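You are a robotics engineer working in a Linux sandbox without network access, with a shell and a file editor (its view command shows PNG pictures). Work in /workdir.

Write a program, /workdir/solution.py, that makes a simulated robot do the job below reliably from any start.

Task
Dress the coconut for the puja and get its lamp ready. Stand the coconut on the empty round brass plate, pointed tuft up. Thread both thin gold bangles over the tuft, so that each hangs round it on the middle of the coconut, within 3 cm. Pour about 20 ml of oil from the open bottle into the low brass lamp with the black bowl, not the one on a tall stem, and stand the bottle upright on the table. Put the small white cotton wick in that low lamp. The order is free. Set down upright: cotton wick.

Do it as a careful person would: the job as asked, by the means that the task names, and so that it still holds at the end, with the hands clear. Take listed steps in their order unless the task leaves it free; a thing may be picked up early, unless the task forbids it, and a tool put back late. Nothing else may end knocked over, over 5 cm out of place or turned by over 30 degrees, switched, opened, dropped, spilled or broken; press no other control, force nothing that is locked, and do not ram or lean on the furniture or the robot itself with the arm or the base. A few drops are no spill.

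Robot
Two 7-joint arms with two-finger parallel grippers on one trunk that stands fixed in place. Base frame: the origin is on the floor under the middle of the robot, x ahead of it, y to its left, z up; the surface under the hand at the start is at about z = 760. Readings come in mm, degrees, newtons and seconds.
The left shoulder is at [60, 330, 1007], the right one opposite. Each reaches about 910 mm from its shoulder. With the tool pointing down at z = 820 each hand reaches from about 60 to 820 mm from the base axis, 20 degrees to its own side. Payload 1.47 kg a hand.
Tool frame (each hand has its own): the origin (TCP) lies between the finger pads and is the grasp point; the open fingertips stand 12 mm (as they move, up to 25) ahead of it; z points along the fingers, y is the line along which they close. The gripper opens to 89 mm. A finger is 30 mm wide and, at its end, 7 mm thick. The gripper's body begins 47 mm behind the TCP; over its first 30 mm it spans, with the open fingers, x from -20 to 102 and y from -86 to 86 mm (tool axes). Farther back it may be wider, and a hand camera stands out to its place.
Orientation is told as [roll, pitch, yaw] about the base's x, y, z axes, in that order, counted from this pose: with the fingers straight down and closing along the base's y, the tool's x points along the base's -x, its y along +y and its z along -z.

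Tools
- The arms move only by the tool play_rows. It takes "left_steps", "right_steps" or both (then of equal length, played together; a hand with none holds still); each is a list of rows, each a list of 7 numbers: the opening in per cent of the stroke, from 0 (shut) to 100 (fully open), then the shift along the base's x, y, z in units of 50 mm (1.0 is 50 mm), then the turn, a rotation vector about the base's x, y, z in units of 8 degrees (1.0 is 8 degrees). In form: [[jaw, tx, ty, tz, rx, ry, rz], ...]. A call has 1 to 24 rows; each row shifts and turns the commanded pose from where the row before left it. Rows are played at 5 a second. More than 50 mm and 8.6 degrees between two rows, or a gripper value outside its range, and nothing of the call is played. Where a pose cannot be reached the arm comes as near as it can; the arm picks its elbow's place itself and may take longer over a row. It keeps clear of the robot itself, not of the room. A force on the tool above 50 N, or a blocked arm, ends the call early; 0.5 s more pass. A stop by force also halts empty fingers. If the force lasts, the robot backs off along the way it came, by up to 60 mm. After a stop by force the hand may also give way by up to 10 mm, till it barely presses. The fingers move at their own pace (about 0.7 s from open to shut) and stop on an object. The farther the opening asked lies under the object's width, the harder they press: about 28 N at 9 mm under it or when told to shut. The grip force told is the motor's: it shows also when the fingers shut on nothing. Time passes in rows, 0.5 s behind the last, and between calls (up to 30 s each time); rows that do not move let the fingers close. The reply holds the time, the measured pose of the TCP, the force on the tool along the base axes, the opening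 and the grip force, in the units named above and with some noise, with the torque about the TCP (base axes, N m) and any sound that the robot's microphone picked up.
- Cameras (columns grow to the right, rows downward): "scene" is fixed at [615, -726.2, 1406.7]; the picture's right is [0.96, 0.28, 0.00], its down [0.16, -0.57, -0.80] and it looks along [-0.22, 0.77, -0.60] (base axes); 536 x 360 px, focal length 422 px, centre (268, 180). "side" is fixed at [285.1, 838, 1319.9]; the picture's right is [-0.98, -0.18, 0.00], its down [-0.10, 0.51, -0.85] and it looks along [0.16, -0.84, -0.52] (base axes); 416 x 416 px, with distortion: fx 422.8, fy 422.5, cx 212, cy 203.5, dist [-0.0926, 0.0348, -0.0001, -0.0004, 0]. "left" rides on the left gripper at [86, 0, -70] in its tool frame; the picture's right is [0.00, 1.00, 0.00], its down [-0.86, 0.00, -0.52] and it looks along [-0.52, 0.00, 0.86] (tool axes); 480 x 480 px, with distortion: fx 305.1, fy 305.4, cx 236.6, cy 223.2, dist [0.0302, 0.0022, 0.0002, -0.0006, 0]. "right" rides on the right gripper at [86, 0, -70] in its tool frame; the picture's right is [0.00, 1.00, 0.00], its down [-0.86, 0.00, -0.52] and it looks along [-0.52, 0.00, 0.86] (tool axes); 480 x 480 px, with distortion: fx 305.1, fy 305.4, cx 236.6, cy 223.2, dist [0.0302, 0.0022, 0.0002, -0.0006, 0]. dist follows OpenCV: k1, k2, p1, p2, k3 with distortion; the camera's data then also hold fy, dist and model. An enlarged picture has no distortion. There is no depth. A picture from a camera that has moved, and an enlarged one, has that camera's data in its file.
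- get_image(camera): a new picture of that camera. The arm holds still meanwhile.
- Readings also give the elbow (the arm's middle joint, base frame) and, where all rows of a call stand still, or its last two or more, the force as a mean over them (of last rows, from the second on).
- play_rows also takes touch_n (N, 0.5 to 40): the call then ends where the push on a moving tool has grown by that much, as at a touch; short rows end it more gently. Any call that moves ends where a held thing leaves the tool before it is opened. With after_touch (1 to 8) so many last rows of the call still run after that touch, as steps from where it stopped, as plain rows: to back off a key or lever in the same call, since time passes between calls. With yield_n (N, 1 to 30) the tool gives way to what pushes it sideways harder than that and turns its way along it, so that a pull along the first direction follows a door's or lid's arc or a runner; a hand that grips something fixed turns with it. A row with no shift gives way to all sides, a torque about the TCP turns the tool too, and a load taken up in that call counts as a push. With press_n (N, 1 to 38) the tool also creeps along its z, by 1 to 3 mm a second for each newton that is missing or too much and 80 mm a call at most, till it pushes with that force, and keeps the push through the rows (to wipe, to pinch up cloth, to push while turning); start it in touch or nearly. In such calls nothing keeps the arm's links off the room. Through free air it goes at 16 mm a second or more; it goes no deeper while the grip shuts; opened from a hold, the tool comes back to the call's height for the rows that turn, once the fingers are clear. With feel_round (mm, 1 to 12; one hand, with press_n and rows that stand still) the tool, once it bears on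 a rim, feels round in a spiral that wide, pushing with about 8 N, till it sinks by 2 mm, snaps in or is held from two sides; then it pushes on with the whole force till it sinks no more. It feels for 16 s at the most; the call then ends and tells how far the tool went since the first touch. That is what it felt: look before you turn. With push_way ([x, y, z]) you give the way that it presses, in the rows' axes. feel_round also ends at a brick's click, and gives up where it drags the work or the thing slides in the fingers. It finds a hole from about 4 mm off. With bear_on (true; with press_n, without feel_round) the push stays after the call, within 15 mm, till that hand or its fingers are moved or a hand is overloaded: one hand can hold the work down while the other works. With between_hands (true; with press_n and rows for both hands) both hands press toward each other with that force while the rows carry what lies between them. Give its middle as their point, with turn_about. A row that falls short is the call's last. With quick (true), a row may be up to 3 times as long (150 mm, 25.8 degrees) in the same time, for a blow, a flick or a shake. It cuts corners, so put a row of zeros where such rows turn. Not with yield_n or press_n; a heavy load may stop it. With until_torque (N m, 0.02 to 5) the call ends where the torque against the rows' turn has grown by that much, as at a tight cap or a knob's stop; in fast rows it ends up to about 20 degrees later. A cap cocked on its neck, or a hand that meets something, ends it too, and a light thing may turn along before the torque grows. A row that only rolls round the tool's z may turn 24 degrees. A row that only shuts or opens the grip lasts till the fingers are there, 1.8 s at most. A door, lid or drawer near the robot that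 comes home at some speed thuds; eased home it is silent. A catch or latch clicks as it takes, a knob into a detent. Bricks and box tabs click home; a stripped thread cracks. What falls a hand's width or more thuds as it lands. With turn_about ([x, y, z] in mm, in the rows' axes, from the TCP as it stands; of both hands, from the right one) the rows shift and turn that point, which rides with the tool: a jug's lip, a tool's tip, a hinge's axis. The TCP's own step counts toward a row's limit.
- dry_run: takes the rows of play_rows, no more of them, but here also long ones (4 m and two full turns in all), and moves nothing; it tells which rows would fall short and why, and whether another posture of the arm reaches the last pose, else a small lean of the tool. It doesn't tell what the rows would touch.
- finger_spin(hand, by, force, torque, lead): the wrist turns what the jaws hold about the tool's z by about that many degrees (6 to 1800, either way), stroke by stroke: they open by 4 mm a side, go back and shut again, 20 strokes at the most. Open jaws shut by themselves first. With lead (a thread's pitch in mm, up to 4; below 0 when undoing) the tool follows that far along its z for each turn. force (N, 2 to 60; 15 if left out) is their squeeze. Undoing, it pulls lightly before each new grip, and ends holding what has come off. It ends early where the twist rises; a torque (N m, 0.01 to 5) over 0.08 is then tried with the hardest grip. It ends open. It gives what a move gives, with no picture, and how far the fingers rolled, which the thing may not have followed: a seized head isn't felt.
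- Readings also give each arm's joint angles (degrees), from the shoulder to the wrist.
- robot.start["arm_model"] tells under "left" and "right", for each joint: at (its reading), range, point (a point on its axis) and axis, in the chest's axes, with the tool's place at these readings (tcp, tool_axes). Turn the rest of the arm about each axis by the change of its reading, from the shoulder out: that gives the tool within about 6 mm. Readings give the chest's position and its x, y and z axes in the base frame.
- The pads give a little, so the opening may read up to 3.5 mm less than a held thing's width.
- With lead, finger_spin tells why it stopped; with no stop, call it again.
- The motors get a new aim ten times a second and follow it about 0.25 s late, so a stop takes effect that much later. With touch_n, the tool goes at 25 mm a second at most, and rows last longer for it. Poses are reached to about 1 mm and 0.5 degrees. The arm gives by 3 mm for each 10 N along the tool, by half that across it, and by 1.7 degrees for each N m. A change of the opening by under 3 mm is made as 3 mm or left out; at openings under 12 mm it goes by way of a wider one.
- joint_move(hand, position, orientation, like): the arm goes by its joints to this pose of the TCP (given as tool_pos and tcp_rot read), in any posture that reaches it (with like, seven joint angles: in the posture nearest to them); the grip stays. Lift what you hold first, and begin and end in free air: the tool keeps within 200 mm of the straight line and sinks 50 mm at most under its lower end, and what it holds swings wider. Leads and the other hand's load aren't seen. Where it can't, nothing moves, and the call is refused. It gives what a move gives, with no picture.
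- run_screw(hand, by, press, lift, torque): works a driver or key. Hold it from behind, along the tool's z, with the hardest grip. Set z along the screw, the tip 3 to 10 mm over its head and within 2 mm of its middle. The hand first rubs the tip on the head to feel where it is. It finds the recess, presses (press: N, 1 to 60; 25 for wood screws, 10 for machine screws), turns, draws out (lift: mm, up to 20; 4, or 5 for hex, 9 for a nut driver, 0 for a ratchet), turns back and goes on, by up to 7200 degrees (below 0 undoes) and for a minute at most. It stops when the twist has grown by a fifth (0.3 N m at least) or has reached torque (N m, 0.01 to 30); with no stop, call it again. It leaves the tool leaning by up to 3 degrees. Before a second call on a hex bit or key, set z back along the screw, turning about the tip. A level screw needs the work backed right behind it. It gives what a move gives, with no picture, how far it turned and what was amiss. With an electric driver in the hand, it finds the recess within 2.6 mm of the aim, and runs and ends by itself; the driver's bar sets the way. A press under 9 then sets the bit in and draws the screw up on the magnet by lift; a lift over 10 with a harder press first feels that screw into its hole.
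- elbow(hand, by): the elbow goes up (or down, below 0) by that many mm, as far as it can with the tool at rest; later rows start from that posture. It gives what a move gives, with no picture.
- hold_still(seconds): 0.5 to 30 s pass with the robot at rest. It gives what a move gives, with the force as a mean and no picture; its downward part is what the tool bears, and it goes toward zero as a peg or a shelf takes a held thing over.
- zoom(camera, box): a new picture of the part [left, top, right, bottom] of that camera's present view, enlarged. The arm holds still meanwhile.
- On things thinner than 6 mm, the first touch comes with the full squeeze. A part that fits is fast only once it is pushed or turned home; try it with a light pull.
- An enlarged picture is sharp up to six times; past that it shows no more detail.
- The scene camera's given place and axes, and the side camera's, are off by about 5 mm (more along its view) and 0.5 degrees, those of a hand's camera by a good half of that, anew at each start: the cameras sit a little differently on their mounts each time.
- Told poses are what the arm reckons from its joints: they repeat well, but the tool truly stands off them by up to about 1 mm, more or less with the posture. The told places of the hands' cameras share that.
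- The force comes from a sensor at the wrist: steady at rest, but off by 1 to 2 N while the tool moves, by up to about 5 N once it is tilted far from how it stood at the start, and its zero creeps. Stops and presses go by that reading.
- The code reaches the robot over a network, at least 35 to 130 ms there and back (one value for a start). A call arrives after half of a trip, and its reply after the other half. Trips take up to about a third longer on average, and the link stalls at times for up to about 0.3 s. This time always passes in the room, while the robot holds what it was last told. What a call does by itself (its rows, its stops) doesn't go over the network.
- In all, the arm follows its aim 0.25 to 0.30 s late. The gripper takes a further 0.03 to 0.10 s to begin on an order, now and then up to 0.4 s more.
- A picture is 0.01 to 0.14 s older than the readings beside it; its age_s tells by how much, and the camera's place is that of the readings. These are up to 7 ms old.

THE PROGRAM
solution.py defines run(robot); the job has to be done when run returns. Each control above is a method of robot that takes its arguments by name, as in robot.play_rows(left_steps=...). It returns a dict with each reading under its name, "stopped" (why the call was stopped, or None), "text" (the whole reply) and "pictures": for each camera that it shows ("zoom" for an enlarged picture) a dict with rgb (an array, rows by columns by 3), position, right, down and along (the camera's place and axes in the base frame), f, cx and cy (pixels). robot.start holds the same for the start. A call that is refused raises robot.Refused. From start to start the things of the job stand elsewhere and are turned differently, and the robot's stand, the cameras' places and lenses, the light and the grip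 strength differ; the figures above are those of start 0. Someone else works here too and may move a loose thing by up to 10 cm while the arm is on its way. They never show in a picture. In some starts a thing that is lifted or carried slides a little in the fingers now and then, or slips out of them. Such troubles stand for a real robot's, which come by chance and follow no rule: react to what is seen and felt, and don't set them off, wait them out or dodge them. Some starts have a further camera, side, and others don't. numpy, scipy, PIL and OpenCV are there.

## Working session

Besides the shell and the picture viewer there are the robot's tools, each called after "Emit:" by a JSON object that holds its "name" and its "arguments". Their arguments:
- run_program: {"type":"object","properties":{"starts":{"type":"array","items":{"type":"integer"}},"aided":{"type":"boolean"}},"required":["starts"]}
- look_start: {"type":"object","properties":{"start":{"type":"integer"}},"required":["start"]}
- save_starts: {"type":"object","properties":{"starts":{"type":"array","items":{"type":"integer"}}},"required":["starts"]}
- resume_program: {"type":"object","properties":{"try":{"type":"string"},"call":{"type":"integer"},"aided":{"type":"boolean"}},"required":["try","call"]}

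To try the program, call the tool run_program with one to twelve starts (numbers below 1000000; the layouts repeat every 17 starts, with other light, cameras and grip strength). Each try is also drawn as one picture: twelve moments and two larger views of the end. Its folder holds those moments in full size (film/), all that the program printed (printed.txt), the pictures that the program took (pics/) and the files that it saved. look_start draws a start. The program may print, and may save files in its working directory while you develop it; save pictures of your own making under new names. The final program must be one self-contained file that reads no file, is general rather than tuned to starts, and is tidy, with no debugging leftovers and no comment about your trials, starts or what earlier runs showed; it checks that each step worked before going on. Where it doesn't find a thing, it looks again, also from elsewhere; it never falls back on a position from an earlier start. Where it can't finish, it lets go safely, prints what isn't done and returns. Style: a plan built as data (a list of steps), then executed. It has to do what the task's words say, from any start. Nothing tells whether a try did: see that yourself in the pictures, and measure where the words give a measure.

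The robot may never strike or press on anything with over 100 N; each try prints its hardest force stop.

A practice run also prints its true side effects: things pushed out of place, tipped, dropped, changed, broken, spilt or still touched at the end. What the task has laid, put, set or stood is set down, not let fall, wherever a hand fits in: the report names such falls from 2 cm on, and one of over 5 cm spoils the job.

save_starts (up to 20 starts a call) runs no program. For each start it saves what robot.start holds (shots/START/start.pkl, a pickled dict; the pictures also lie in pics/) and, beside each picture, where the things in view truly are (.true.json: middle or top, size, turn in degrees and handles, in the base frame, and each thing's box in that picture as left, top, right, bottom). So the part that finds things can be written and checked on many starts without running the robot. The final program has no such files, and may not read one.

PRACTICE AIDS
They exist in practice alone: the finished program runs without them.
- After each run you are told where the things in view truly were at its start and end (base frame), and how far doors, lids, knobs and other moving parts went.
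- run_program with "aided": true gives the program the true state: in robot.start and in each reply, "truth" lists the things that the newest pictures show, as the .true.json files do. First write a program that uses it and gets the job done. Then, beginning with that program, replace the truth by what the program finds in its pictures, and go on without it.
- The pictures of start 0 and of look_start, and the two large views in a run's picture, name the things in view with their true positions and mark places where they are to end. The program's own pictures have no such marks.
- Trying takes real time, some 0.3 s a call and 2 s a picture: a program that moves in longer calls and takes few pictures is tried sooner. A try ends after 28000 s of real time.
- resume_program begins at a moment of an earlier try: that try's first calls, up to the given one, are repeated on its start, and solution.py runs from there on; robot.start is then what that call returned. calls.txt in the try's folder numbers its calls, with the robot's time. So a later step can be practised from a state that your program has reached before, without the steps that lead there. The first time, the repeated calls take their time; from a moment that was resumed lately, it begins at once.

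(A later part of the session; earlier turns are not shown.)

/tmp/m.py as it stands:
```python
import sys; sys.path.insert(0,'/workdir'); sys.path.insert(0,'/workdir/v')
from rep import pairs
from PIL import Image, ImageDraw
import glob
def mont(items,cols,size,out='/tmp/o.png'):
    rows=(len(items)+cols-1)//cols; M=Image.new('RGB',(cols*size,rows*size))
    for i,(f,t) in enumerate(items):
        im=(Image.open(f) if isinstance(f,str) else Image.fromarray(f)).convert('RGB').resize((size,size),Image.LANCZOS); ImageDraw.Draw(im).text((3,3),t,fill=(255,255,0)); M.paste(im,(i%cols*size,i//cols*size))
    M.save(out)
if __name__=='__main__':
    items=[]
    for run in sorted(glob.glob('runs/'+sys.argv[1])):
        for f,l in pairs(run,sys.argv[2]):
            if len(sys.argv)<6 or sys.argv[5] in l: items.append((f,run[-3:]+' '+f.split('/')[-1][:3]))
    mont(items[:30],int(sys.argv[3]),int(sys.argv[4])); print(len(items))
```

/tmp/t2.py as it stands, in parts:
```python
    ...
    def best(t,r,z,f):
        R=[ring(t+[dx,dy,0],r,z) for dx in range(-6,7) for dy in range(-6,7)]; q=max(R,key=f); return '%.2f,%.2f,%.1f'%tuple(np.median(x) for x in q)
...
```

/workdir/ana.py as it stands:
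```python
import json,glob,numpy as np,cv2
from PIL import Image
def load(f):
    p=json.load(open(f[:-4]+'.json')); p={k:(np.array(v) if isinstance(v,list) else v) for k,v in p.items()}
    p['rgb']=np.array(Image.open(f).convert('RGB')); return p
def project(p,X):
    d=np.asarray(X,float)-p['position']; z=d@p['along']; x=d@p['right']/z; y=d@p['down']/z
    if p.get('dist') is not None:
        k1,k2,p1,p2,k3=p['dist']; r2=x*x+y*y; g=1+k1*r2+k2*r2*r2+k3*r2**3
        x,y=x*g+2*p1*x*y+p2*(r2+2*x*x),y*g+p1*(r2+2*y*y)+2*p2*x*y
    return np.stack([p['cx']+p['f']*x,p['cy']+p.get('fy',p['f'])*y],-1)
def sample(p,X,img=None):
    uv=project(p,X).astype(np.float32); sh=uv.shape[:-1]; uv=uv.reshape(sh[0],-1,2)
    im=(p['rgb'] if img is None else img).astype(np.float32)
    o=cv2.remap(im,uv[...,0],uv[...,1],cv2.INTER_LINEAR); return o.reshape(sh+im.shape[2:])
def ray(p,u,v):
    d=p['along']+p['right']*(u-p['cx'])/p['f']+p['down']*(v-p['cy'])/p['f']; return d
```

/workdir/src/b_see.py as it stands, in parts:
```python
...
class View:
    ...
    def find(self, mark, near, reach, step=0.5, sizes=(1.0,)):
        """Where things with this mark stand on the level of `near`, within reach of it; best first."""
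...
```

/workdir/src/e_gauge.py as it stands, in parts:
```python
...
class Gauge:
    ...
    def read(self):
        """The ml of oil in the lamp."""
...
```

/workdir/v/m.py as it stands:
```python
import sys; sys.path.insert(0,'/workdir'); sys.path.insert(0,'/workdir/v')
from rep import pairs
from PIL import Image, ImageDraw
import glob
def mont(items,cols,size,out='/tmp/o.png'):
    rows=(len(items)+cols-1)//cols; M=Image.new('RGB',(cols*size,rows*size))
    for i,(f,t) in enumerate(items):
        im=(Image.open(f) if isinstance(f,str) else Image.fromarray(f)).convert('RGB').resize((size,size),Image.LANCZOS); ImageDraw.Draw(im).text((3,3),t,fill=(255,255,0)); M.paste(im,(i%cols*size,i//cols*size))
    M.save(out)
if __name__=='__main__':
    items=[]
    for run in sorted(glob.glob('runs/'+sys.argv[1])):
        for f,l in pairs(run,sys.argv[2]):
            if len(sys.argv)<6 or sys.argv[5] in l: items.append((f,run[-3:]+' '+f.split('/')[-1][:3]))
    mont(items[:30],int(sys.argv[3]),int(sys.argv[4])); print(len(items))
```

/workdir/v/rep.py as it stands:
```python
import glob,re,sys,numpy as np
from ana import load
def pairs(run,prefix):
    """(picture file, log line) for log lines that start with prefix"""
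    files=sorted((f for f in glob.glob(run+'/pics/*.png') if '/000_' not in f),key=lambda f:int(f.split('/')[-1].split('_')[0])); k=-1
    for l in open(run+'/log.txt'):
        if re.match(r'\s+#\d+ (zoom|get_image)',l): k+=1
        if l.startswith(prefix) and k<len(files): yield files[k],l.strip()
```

```bash
cd /workdir && cat > v/fk.py <<'E'
import pickle,numpy as np,re,glob,sys
from scipy.spatial.transform import Rotation as R
st=pickle.load(open('/workdir/shots/0/start.pkl','rb')); M=st['arm_model']; C=np.array(st['chest position'])
def fk(h,J):
    m=M[h]; js=m['joints']; T=np.eye(3); t=np.zeros(3); P=[]
    for j,q in zip(js,J):
        p=np.array(j['point'],float); P.append(T@p+t+C)
        Q=R.from_rotvec(np.radians(q-j['at'])*np.array(j['axis'])).as_matrix()
        t=T@(p-Q@p)+t; T=T@Q
    P.append(T@np.array(m['tcp'])+t+C); return np.array(P)
if __name__=='__main__':
    print(M['right'])
    print(fk('right',[132,-59,-111,123,-2,22,-86]).round())
    print(fk('right',st['right_joint angles']).round(), st['right_elbow'])
E
python3 v/fk.py; grep -n -E '^(cradle \[|dry)' -A22 runs/014_start33/log.txt | grep -E 'cradle \[|#2[6-9]' | cut -c1-220 | tail -30
```

```text
{'at': [91.88, -30.03, -53.83, 115.66, -24.17, 83.88, -135.1], 'range': [[-175.0, 175.0], [-116.0, 118.0], [-175.0, 175.0], [-3.0, 181.0], [-175.0, 175.0], [-95.0, 178.0], [-175.0, 175.0]], 'point': [[60.0, -330.0, 0.0], [60.0, -330.0, 0.0], [64.8, -476.6, 253.7], [106.3, -448.4, 269.2], [375.4, -225.2, 302.4], [375.4, -225.2, 302.4], [429.4, -172.0, 205.2]], 'axis': [[0.0, 0.0, 1.0], [-0.9995, -0.0328, 0.0], [0.0164, -0.5002, 0.8657], [-0.6129, 0.6791, 0.404], [0.705, 0.7009, -0.1086], [-0.7053, 0.7089, -0.0033], [0.0009, -0.0037, -1.0]], 'slides': [False, False, False, False, False, False, False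], 'tcp': [429.5, -172.6, 55.4], 'tool_axes': [[-1.0, 0.0008, -0.0009], [0.0008, 1.0, -0.0037], [0.0009, -0.0037, -1.0]]}
41-    #27 t42.1 1 r [454.6, -286.9, 832.6] F [0.3, -0.2, 2.4] w 49.5 J [70, -76, -108, 152, -25, 23, -84]
375:cradle [(50, 41.1), (60, 51.8), (70, 61.1), (80, 46.0), (90, 0.0), (100, 1.0), (110, 8.2), (120, 24.6), (130, 42.3)]
377-    #275 t499.3 20 l [577.2, 223.9, 964.6] F [-0.1, -0.4, 1.7] w 88.8 J [-5, 16, -3, 108, 54, 76, -122] r [578.0, 74.5, 964.4] F [0.6, 0.1, -0.5] w 88.8 J [152, -49, -109, 104, 2, 29, -69]
378-    #276 t500.1 1 l [577.5, 223.6, 960.1] F [-0.1, -0.5, 1.8] w 88.8 J [-5, 16, -3, 108, 54, 76, -123] r [577.8, 74.9, 960.2] F [0.3, 0.3, -0.4] w 88.8 J [152, -49, -109, 104, 2, 29, -69]
379-    #277 t501.4 4 l [576.9, 223.9, 915.2] F [-0.1, -0.5, 1.7] w 88.8 J [-5, 20, -2, 110, 56, 72, -128] r [577.7, 74.5, 915.2] F [0.6, 0.5, -0.3] w 88.8 J [153, -54, -112, 106, 0, 25, -71]
380-     #278 get_image left
382-     #279 get_image right
384-    #280 t507.7 19 l [579.1, 224.0, 800.4] F [0.0, -0.4, 1.7] w 88.8 J [-8, 33, 2, 110, 60, 63, -138] r [579.7, 74.3, 800.0] F [0.6, 0.2, -0.5] w 88.8 J [159, -66, -120, 104, -3, 17, -79]
385-    #282 t510.8 7 l [578.6, 201.0, 799.9] F [0.1, -0.3, 1.5] w 88.8 J [-6, 33, 3, 111, 61, 61, -138] r [579.4, 97.8, 799.9] F [0.3, 0.3, -0.7] w 88.8 J [162, -66, -121, 102, -3, 16, -77]
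387-    #283 t511.8 2 l [578.8, 200.0, 799.9] F [0.3, -0.2, 1.5] w 88.8 J [-6, 33, 3, 111, 61, 61, -138] r [579.4, 99.0, 800.3] F [0.6, 0.4, -0.7] w 88.8 J [163, -66, -121, 102, -3, 16, -77]
389-    #284 t512.9 2 l [578.6, 198.0, 800.1] F [1.7, 1.0, 1.5] w 88.8 J [-6, 32, 3, 111, 62, 61, -137] r [579.5, 100.3, 800.1] F [0.6, 0.4, -0.8] w 88.8 J [163, -66, -121, 102, -3, 16, -77]
391-    #285 t513.9 2 l [579.0, 196.9, 800.2] F [1.1, 0.8, 1.5] w 88.8 J [-6, 33, 3, 111, 62, 61, -137] r [579.4, 102.3, 800.4] F [0.4, 0.2, -0.7] w 88.8 J [163, -66, -121, 101, -3, 16, -77]
393-    #286 t514.9 2 l [579.1, 195.6, 800.4] F [2.8, 1.6, 0.9] w 88.8 J [-6, 32, 3, 111, 62, 60, -137] r [578.7, 103.2, 800.1] F [-1.5, -1.2, -0.8] w 88.8 J [163, -66, -121, 101, -3, 16, -77]
395-    #287 t515.9 2 l [579.5, 195.2, 800.3] F [2.5, 2.6, 0.7] w 88.8 J [-6, 32, 3, 111, 62, 60, -137] r [578.5, 104.4, 800.1] F [-3.0, -3.7, 0.0] w 89.2 J [164, -66, -121, 101, -3, 16, -77]
397-    #288 t516.9 2 l [580.5, 195.8, 800.3] F [3.3, 4.4, 0.6] w 88.8 J [-6, 32, 3, 111, 62, 60, -137] r [579.4, 105.6, 800.2] F [-2.9, -5.3, 0.5] w 89.2 J [164, -66, -121, 101, -3, 16, -77]Traceback (most recent call last):
  File "/workdir/v/fk.py", line 13, in <module>
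    print(fk('right',[132,-59,-111,123,-2,22,-86]).round())
          ~~^^^^^^^^^^^^^^^^^^^^^^^^^^^^^^^^^^^^^^
  File "/workdir/v/fk.py", line 5, in fk
    m=M[h]; js=m['joints']; T=np.eye(3); t=np.zeros(3); P=[]
               ~^^^^^^^^^^
KeyError: 'joints'
```

```bash
cd /workdir && cat > v/fk.py <<'E'
import pickle,numpy as np,re,glob,sys
from scipy.spatial.transform import Rotation as R
st=pickle.load(open('/workdir/shots/0/start.pkl','rb')); M=st['arm_model']; C=np.array(st['chest position'])
def fk(h,J):
    m=M[h]; T=np.eye(3); t=np.zeros(3); P=[]
    for p,a,q0,q in zip(m['point'],m['axis'],m['at'],J):
        p=np.array(p,float); P.append(T@p+t+C)
        Q=R.from_rotvec(np.radians(q-q0)*np.array(a)).as_matrix()
        t=T@(p-Q@p)+t; T=T@Q
    P.append(T@np.array(m['tcp'])+t+C); return np.array(P)
def states(run):
    for l in open(run+'/log.txt'):
        m=re.match(r'\s+#(\d+) t',l)
        if m:
            for h,pos,J in re.findall(r' ([lr]) (\[[^\]]*\]) F \[[^\]]*\] w \S+ J (\[[^\]]*\])',l):
                yield int(m[1]),{'l':'left','r':'right'}[h],np.array(eval(pos)),eval(J)
if __name__=='__main__':
    print(fk('right',[132,-59,-111,123,-2,22,-86]).round())
    for run in sorted(glob.glob('runs/'+sys.argv[1])):
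        out=[]
        for H in ('left','right'):
            S=[(n,fk(h,J)) for n,h,p,J in states(run) if h==H]
            if not S: continue
            n,P=min(S,key=lambda s:s[1][3][2]); out.append(f"{H} #{n} elbow {P[3].round()} wrist {P[4].round()}")
        print(run[5:],*out)
E
python3 v/fk.py '01[34]_*'
```

```text
[[  60. -330. 1007.]
 [  60. -330. 1007.]
 [ 228. -517. 1158.]
 [ 271. -491. 1142.]
 [ 470. -253.  978.]
 [ 470. -253.  978.]
 [ 546. -172.  924.]
 [ 546.  -53.  833.]]
013_start17 left #397 elbow [-177.  375. 1182.] wrist [ 173.  343. 1191.] right #251 elbow [ 274. -490. 1139.] wrist [ 416. -239.  938.]
013_start18 left #431 elbow [  10.  623. 1022.] wrist [ 203.  394. 1205.] right #258 elbow [ 260. -109. 1016.] wrist [490. 143. 936.]
013_start19 left #205 elbow [ 166.  560. 1163.] wrist [ 354.  281. 1061.] right #231 elbow [ 241. -145. 1153.] wrist [514. -15. 975.]
013_start20 left #256 elbow [-169.  253. 1180.] wrist [ 163.  264. 1295.] right #14 elbow [ -64. -586. 1093.] wrist [ 254. -567.  945.]
013_start21 left #240 elbow [-174.  284. 1185.] wrist [ 160.  270. 1291.] right #72 elbow [ -53. -588. 1103.] wrist [ 261. -568.  948.]
013_start22 left #11 elbow [ 210.  561. 1120.] wrist [ 470.  332. 1065.] right #228 elbow [ 344. -349. 1093.] wrist [377. -22. 970.]
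013_start23 left #11 elbow [ 189.  573. 1121.] wrist [ 460.  356. 1067.] right #14 elbow [ -66. -580. 1108.] wrist [ 248. -585.  951.]
013_start24 left #260 elbow [-157.  193. 1157.] wrist [ 160.  251. 1298.] right #14 elbow [-118. -564. 1057.] wrist [ 208. -582.  926.]
013_start25 left #315 elbow [-141.  157. 1143.] wrist [ 163.  240. 1299.] right #414 elbow [   6.  -43. 1067.] wrist [ 309.  131. 1042.]
013_start26 left #306 elbow [-161.  217. 1171.] wrist [ 165.  260. 1293.] right #14 elbow [  16. -600. 1124.] wrist [ 301. -480.  958.]
013_start27 left #304 elbow [-159.  213. 1171.] wrist [ 167.  262. 1293.] right #14 elbow [   9. -618. 1063.] wrist [ 329. -558.  933.]
013_start28 left #446 elbow [ -21.  614. 1049.] wrist [ 198.  387. 1205.] right #446 elbow [ -44. -603. 1064.] wrist [ 196. -385. 1200.]
014_start29 left #299 elbow [-168.  239. 1176.] wrist [ 162.  263. 1295.] right #76 elbow [  -7. -604. 1103.] wrist [ 303. -541.  950.]
014_start30 left #406 elbow [-150.  186. 1162.] wrist [ 167.  257. 1297.] right #349 elbow [  32. -610. 1103.] wrist [ 328. -500.  949.]
014_start31 left #188 elbow [ 38.  34. 989.] wrist [ 302.   69. 1218.] right #184 elbow [ 264. -116. 1044.] wrist [ 493.  144. 1099.]
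014_start32 left #302 elbow [-170.  282. 1190.] wrist [ 166.  278. 1291.] right #280 elbow [ 173.  -87. 1137.] wrist [446.  62. 972.]
014_start33 left #453 elbow [   6.  623. 1007.] wrist [ 173.  525. 1300.] right #39 elbow [   8. -619. 1057.] wrist [ 296. -465.  928.]
014_start34 left #300 elbow [-170.  267. 1185.] wrist [ 163.  270. 1296.] right #279 elbow [ 347. -344. 1085.] wrist [348. -10. 976.]
014_start35 left #266 elbow [ 318.  382. 1147.] wrist [ 539.  613. 1002.] right #276 elbow [ 266. -120.  965.] wrist [512. 129. 933.]
014_start36 left #339 elbow [-159.  213. 1171.] wrist [ 167.  262. 1293.] right #285 elbow [ 251. -161. 1160.] wrist [510.  -8. 978.]
014_start37 left #308 elbow [-166.  245. 1180.] wrist [ 165.  268. 1295.] right #289 elbow [ 350. -303.  944.] wrist [524.  -0. 902.]
014_start38 left #365 elbow [-161.  217. 1171.] wrist [ 165.  260. 1293.] right #76 elbow [ -56. -592. 1088.] wrist [ 263. -566.  944.]
014_start39 left #296 elbow [-163.  222. 1171.] wrist [ 163.  264. 1294.] right #16 elbow [ -62. -601. 1018.] wrist [ 271. -539.  928.]
014_start45 left #418 elbow [ 272.  142. 1099.] wrist [ 612.  169. 1018.] right #282 elbow [ 296. -171. 1096.] wrist [426. 102. 919.]
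```

```bash
cd /workdir && ls runs/014_start45 runs/014_start45/film; cat runs/014_start45/printed.txt | tail; for r in runs/013_* runs/012_*; do grep -B5 'held thing left' $r/log.txt | grep -E '^ +#[0-9]+ t|^wick w' | cut -c1-110 | sed "s/^/${r:5} /"; done | head -50
```

```text
runs/014_start45:
calls.txt
film
film.png
log.txt
pics
printed.txt
solution.py

runs/014_start45/film:
00_0s.png
01_24s.png
02_66s.png
03_101s.png
04_137s.png
05_194s.png
06_245s.png
07_344s.png
08_433s.png
09_541s.png
10_745s.png
11_789s.png
thread the second bangle: stopped in row 11 (left hand): the held thing left the tool; the commanded pose is now the measured one
thread the second bangle: the fingers did not reach the table
thread the second bangle: the fingers did not reach the table
thread the second bangle: the fingers did not reach the table
thread the second bangle: the fingers did not reach the table
thread the second bangle: the fingers did not reach the table
Not done: thread the second bangle
013_start19     #332 t432.8 1 r [409.3, 101.3, 797.5] F [-0.5, 0.4, 0.1] w 2.4 J [18, 35, 37, 106, -28, 48, 18]
013_start19 wick width 2.4
013_start19     #333 t435.0 8 r [409.2, 101.3, 864.3] F [-0.5, 0.6, -0.1] w 2.4 J [15, 29, 41, 104, -23, 56, 15]
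013_start19     #334 t438.5 21 r [418.7, -224.1, 864.2] F [-0.5, 0.2, -0.2] w 0.0 J [-12, -10, 28, 145, 8, 44, -3] STOP st
013_start19     #335 t439.8 1 r [418.7, -224.5, 864.2] F [-0.6, 0.6, 0.0] w 20.1 J [-12, -10, 28, 145, 7, 44, -3]
013_start19     #336 t441.6 6 r [418.4, -223.8, 894.1] F [0.0, 0.4, -0.4] w 20.1 J [-11, -14, 27, 143, 9, 50, -4]
013_start20     #395 t521.2 1 l [493.0, 323.1, 796.1] F [-0.3, -0.1, -0.2] w 2.3 J [7, 10, -6, 136, 2, 34, -1]
013_start20 wick width 2.3
013_start20     #396 t522.3 2 l [493.0, 323.0, 811.1] F [-0.2, 0.2, -0.3] w 3.6 J [7, 8, -6, 136, 1, 36, -1]
013_start20     #397 t523.2 10 l [485.5, 305.7, 811.4] F [-0.1, 0.2, -0.2] w 0.0 J [8, 7, -5, 137, 1, 36, 0] STOP stopped 
013_start20     #398 t524.6 1 l [485.3, 305.4, 811.6] F [-0.3, 0.0, 0.9] w 20.0 J [8, 7, -5, 137, 1, 36, 0]
013_start20     #399 t526.4 6 l [485.7, 305.6, 841.5] F [-0.4, 0.0, -0.2] w 20.0 J [8, 3, -5, 136, 0, 41, 0]
013_start20     #431 t584.2 1 r [411.9, -122.5, 795.8] F [-0.4, -1.1, 0.5] w 2.3 J [25, 7, 6, 141, -1, 32, 1]
013_start20 wick width 2.3
013_start20     #432 t586.5 8 r [411.8, -122.8, 863.7] F [-0.8, -1.2, 0.3] w 2.3 J [24, -3, 6, 138, 0, 44, 0]
013_start20     #433 t588.5 12 r [435.8, -273.5, 862.8] F [-0.8, -0.9, 0.2] w 0.0 J [13, -8, -4, 144, 0, 44, 0] STOP stopp
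013_start20     #434 t589.3 1 r [435.9, -274.0, 862.8] F [-0.5, -1.1, 0.2] w 20.0 J [13, -8, -4, 144, 0, 44, 0]
013_start20     #435 t591.1 6 r [435.6, -273.2, 892.8] F [-1.2, -0.8, 0.3] w 20.0 J [13, -11, -4, 142, -1, 50, 1]
013_start21     #282 t358.8 1 r [415.1, -157.2, 777.0] F [-0.2, -0.8, 3.0] w 78.0 J [-6, 9, 31, 145, -10, 28, 7]
013_start21     #283 t359.6 1 r [415.1, -157.1, 778.7] F [0.1, -0.1, -0.1] w 77.7 J [-6, 8, 31, 145, -9, 28, 7]
013_start21     #284 t361.4 1 r [416.1, -157.1, 780.0] F [0.0, -1.8, 4.6] w 68.4 J [-6, 8, 31, 145, -9, 28, 7]
013_start21     #285 t362.8 4 r [414.6, -156.6, 793.0] F [0.2, -0.1, -0.5] w 68.4 J [-7, 6, 32, 145, -6, 30, 4]
013_start21     #286 t365.2 9 r [414.5, -156.6, 965.0] F [0.3, 0.0, -0.5] w 68.4 J [-5, -16, 29, 132, 9, 63, -7]
013_start21     #287 t366.8 11 l [372.8, 387.2, 1142.4] F [-0.4, -0.8, 0.3] w 88.4 J [-13, -60, -2, 147, 9, 57, -17] r [45
013_start21     #288 t367.6 1 r [451.8, -102.5, 966.2] F [0.1, 0.1, -0.3] w 81.2 J [-4, -4, 34, 121, 2, 62, -1]
013_start24     #343 t429.2 8 r [428.7, 127.8, 796.4] F [0.1, -0.3, 0.1] w 32.4 J [32, 36, 22, 98, -17, 49, 11]
013_start24     #344 t430.4 1 r [428.7, 127.7, 796.3] F [0.1, -0.3, 0.2] w 2.3 J [32, 36, 22, 98, -17, 49, 11]
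013_start24 wick width 2.3
013_start24     #345 t432.3 9 r [429.3, 128.4, 868.6] F [0.0, -0.5, 0.1] w 0.0 J [31, 30, 24, 95, -14, 58, 9] STOP stopped
013_start24     #346 t433.3 1 r [429.1, 128.3, 869.0] F [0.0, -0.3, 0.0] w 20.0 J [31, 30, 24, 95, -14, 58, 9]
013_start24     #347 t435.1 6 r [429.1, 128.6, 898.6] F [0.1, -0.4, 0.0] w 20.0 J [31, 28, 25, 93, -13, 62, 9]
013_start25     #379 t459.5 1 l [521.6, 377.5, 797.4] F [0.2, 0.1, 0.2] w 2.3 J [-49, 20, 44, 129, -23, 38, 16]
013_start25 wick width 2.3
013_start25     #380 t460.4 2 l [521.3, 377.2, 812.4] F [-0.3, 0.1, 0.0] w 2.3 J [-51, 18, 45, 129, -20, 40, 15]
013_start25     #381 t463.0 14 l [421.4, 241.2, 812.0] F [0.1, -0.4, 0.3] w 0.0 J [-47, -4, 61, 148, 6, 34, -6] STOP stopp
013_start25     #382 t464.3 1 l [421.5, 241.1, 812.0] F [0.2, -0.2, 0.3] w 19.9 J [-47, -4, 61, 148, 6, 34, -6]
013_start25     #383 t466.1 6 l [421.9, 241.0, 842.9] F [0.2, 0.2, -0.1] w 19.9 J [-42, -12, 57, 147, 15, 41, -13]
012_start8     #150 t201.5 16 l [372.4, 254.6, 772.8] F [0.6, -0.3, -0.6] w 88.9 J [-69, -82, 88, 152, 84, 84, -85] STOP 
012_start8     #151 t202.3 1 l [372.3, 254.6, 776.5] F [0.4, -0.3, -0.6] w 88.9 J [-69, -82, 88, 152, 84, 84, -85]
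012_start8     #152 t207.9 1 l [372.3, 254.6, 776.9] F [0.9, -0.6, 0.8] w 77.9 J [-69, -82, 87, 152, 84, 84, -85]
012_start8     #153 t208.7 1 l [371.8, 254.8, 779.9] F [0.7, -0.5, -0.8] w 77.9 J [-69, -81, 87, 152, 83, 84, -85]
012_start8     #154 t210.8 1 l [373.5, 253.7, 785.7] F [1.2, 0.9, 1.7] w 22.8 J [-69, -81, 86, 152, 82, 84, -85] STOP sto
012_start8     #218 t321.4 1 r [379.2, -271.6, 779.4] F [-0.1, 0.7, -0.5] w 77.9 J [110, 34, -92, 154, 56, 42, -60]
012_start8     #219 t322.9 1 r [379.6, -271.6, 779.7] F [-1.2, 0.5, 3.0] w 68.4 J [110, 34, -92, 154, 56, 42, -60]
012_start8     #220 t324.4 4 r [379.2, -271.8, 793.9] F [-0.2, 0.7, -0.3] w 68.4 J [114, 36, -97, 154, 54, 45, -59]
012_start8     #221 t326.8 9 r [379.1, -272.2, 965.3] F [-0.7, 0.9, 0.4] w 68.4 J [126, 50, -129, 141, 38, 78, -55]
012_start8     #222 t331.6 23 r [522.0, 183.7, 964.4] F [-0.3, 0.5, -0.6] w 68.4 J [56, 67, -56, 18, 52, 102, -8] right h
012_start8     #223 t332.8 17 r [519.4, 171.4, 966.0] F [0.0, 0.3, -0.1] w 0.0 J [67, 60, -59, 41, 48, 95, -14] STOP stop
012_start8     #224 t334.1 1 r [519.3, 171.6, 966.0] F [-0.1, 0.6, -0.1] w 88.9 J [67, 60, -59, 41, 48, 95, -14]
```

```bash
cd /workdir && python3 - <<'E'
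import sys; sys.path[:0]=['/workdir','/workdir/v']
from rep import pairs
from m import mont
import glob
items=[]
for run in ['runs/014_start%d'%s for s in (29,32,33,34,36,37)]:
    items+=[(f,run[-2:]+l[:30]) for f,l in pairs(run,'hung')][:2]
mont(items,4,420)
E
grep -h '^seat' runs/014_*/log.txt | awk '{print $(NF-1),$NF}' | tr '\n' ';'
```

```text
892.8] 897.2122222222222;895.6] 897.4233333333333;892.9] 897.2333333333333;894.7] 897.1277777777777;887.5] 897.3388888888888;891.5] 897.2122222222222;895.1] 897.2122222222222;892.2] 897.1277777777777;893.7] 897.3177777777778;896.3] 897.5077777777777;890.9] 897.5077777777777;894.6] 897.55;891.8] 897.1488888888889;895.2] 897.1488888888889;891.4] 897.2966666666666;894.9] 897.1488888888889;891.5] 897.1277777777777;895.4] 897.1277777777777;891.5] 897.1488888888889;895.5] 897.2966666666666;893.2] 897.4655555555555;
```

View /tmp/o.png

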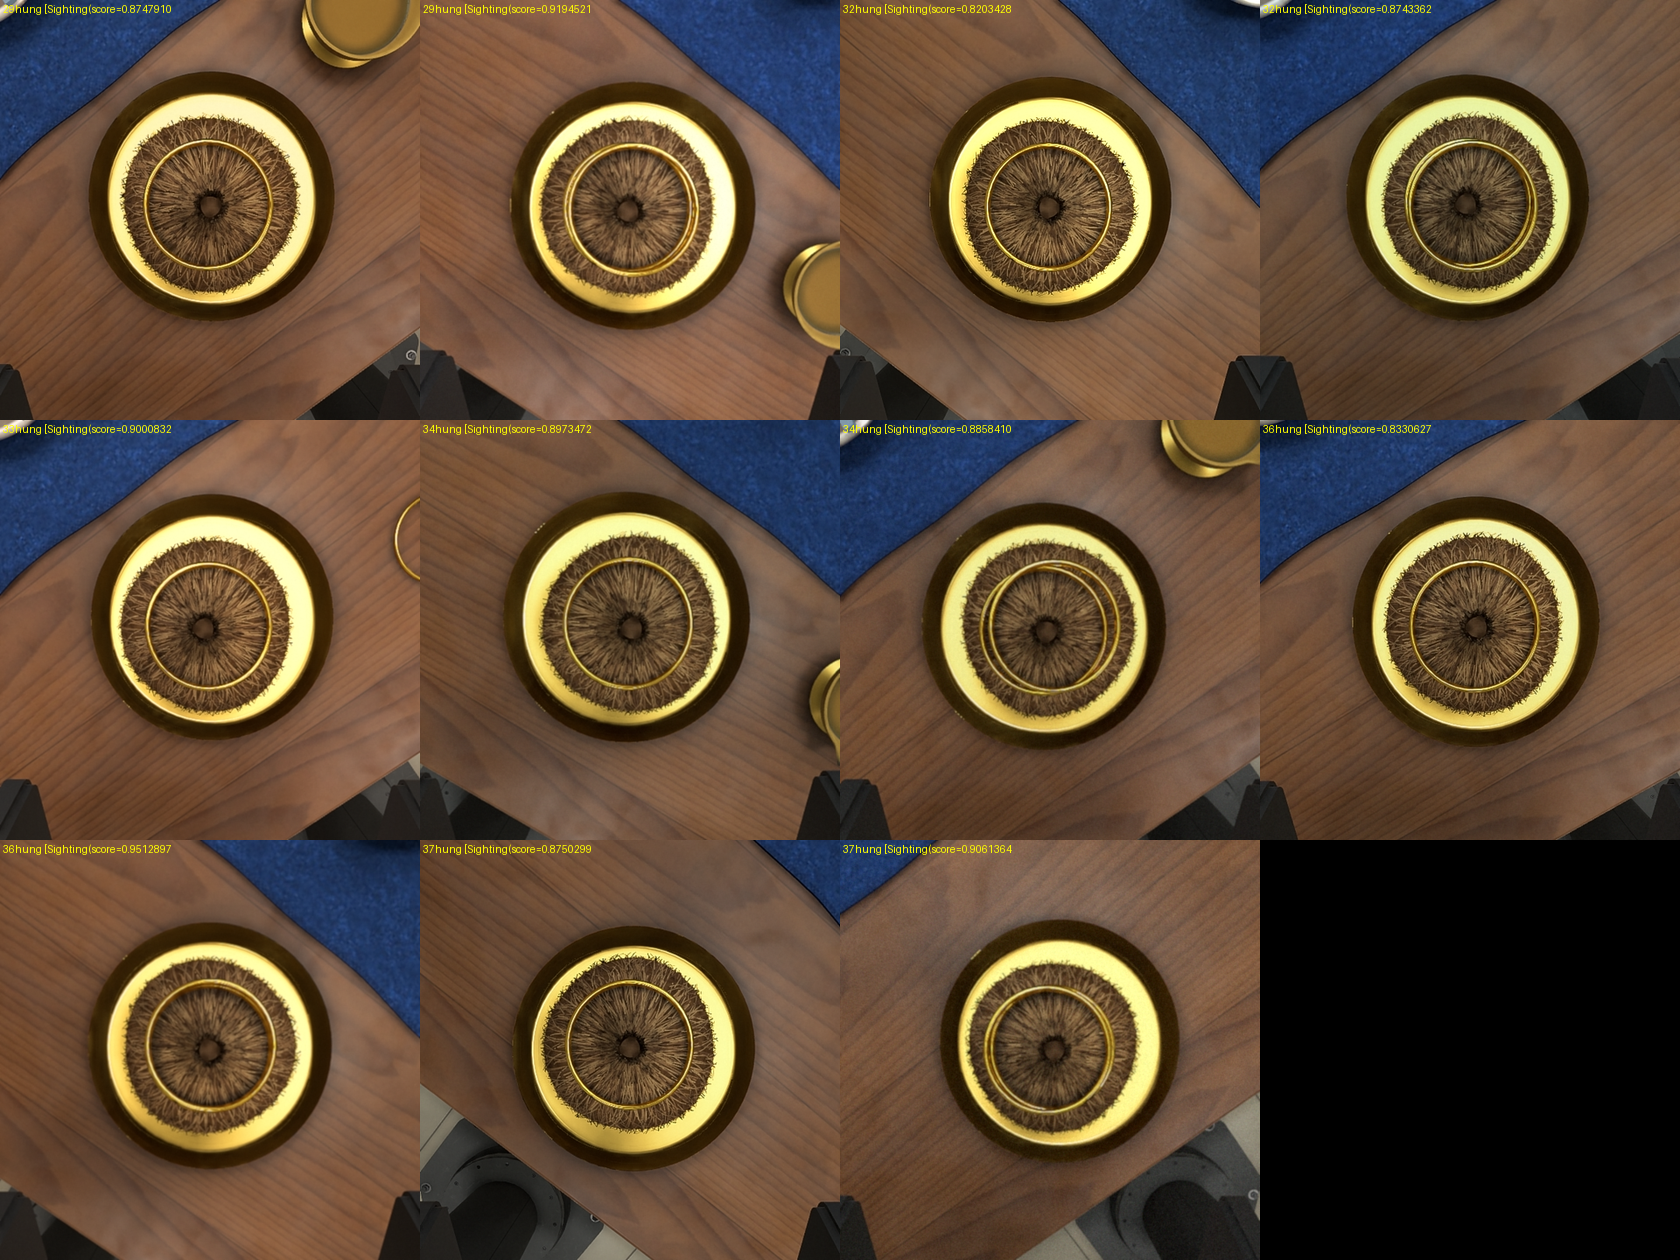

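```bash
cd /workdir && cat > v/clr.py <<'E'
import sys; sys.path.insert(0,'/workdir/v')
from fk import *
for run in sorted(glob.glob('runs/'+sys.argv[1])):
    L=open(run+'/log.txt').read()
    m=re.findall(r'confirm bottle.*array\((\[[^\]]*\])',L)
    if not m: continue
    b=np.array(eval(m[-1]))+[0,0,148]
    k=L.find('cradle [(') 
    if k<0: continue
    n0=int(re.search(r'#(\d+) t',L[k:])[1]); best=(1e9,)
    for n,h,p,J in states(run):
        if h!='right' or n<n0: continue
        P=fk(h,J); seg=np.linspace(P[3],P[4],20); d=np.linalg.norm(seg-b,axis=1)
        if d.min()<best[0]: best=(d.min().round(),n,d.argmin(),P[3].round(),P[4].round(),p,J)
    print(run[5:],b[:2],*best)
E
python3 v/clr.py '01[34]_*'
```

```text
013_start17 [ 650.5 -315.5] 227.0 356 19 [ 229. -281. 1247.] [ 518. -212. 1060.] [ 592.7 -200.2  818.5] [17, 26, -3, 109, 2, 46, -1]
013_start18 [ 486. -491.] 259.0 390 16 [ 271. -380. 1211.] [ 578. -295. 1063.] [ 645.  -264.6  814. ] [-21, 38, 33, 96, -24, 54, 15]
013_start19 [ 571.5 -321. ] 172.0 246 19 [ 227. -214. 1224.] [ 496. -196.  999.] [546.4 -37.5 805.2] [42, 34, -29, 114, 87, 63, -136]
013_start20 [ 479.  -471.5] 231.0 455 19 [ 112. -332. 1300.] [ 376. -341. 1068.] [ 450.6 -344.5  818.1] [7, 0, -9, 144, 0, 35, 0]
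013_start21 [ 424. -394.] 180.0 358 19 [ 199. -360. 1268.] [ 479. -317. 1061.] [ 553.3 -296.7  815.6] [-21, 19, 25, 122, -11, 42, 8]
013_start22 [ 411.5 -337.5] 154.0 245 14 [ 275. -506. 1113.] [ 337. -188.  978.] [476.5 -57.7 804.7] [130, -67, -100, 146, 42, -28, -112]
013_start23 [ 427. -433.] 228.0 306 19 [ 144. -326. 1292.] [ 347. -249. 1016.] [ 419.4 -219.8  772.5] [-18, 7, 34, 149, -8, 26, 7]
013_start24 [ 444.  -510.5] 179.0 258 14 [ 241. -513. 1157.] [ 468. -323.  968.] [ 543.9 -142.6  804.6] [124, -55, -115, 125, 9, 29, -102]
013_start25 [ 577. -299.] 178.0 291 19 [ 168. -127. 1196.] [ 443. -228. 1002.] [491.1 -70.2 804.5] [74, 46, -67, 128, 102, 86, -141]
013_start26 [ 470.  -316.5] 133.0 249 19 [ 248. -180. 1181.] [ 540. -251. 1000.] [596.3 -91.  804.7] [48, 47, -49, 106, 93, 81, -135]
013_start27 [ 545. -443.] 181.0 247 17 [ 264. -505. 1135.] [ 468. -283.  956.] [543.6 -86.5 804.8] [129, -60, -114, 124, -1, 23, -90]
013_start28 [ 621.5 -280.5] 244.0 392 19 [ 179. -166. 1225.] [ 491. -148. 1066.] [ 565.1 -148.3  818.2] [-114, -36, 127, 110, 36, 52, -24]
014_start29 [ 446.  -348.5] 160.0 297 18 [ 236. -517. 1158.] [ 331. -246.  955.] [469.  -89.9 804.7] [122, -56, -107, 151, 13, -13, -89]
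014_start30 [ 516.  -350.5] 182.0 404 19 [ 166. -169. 1234.] [ 419. -225.  998.] [525.1 -89.1 804.8] [70, 34, -58, 133, 110, 64, -136]
014_start31 [ 508.  -372.5] 190.0 286 19 [ 192. -367. 1271.] [ 462. -276. 1065.] [ 531.2 -243.8  818.6] [-30, 19, 41, 125, -19, 42, 13]
014_start32 [ 678. -363.] 260.0 319 19 [ 238. -320. 1245.] [ 487. -224. 1017.] [ 553.1 -185.3  772.4] [-2, 27, 18, 118, -14, 37, 10]
014_start33 [ 455.5 -278. ] 74.0 297 19 [ 264. -496. 1146.] [ 468. -265.  979.] [543.8 -62.5 833.4] [130, -58, -111, 124, -2, 22, -85]
014_start34 [ 656.5 -307.5] 219.0 397 19 [ 238. -323. 1245.] [ 525. -230. 1066.] [ 593.1 -197.1  817.8] [-3, 27, 18, 108, -11, 47, 7]
014_start35 [ 479.5 -486. ] 288.0 294 16 [ 258. -344. 1228.] [ 487. -208.  999.] [543.9 -45.7 804.5] [-12, 33, 32, 117, 63, 38, -130]
014_start36 [ 576.  -321.5] 170.0 305 19 [ 230. -238. 1233.] [ 495. -207. 1004.] [546.4 -42.9 804.6] [34, 31, -21, 115, 84, 59, -136]
014_start37 [ 472.5 -471.5] 136.0 306 13 [ 229. -571.  964.] [ 439. -295.  910.] [487.6 -64.  805.2] [115, -96, -103, 129, -71, 38, -41]
014_start38 [ 429.5 -391.5] 185.0 404 19 [ 200. -334. 1269.] [ 483. -306. 1063.] [ 556.5 -293.7  818.9] [-5, 18, 9, 121, -4, 42, 3]
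014_start39 [ 413.  -336.5] 113.0 294 18 [ 234. -517. 1159.] [ 331. -263.  937.] [469.5 -90.2 804.6] [122, -55, -112, 151, -5, -13, -73]
014_start45 [ 624.5 -266. ] 201.0 303 19 [ 305. -440. 1136.] [ 442. -187.  934.] [579.4 -16.2 798.3] [-34, 59, 61, 124, 5, -6, -75]
```

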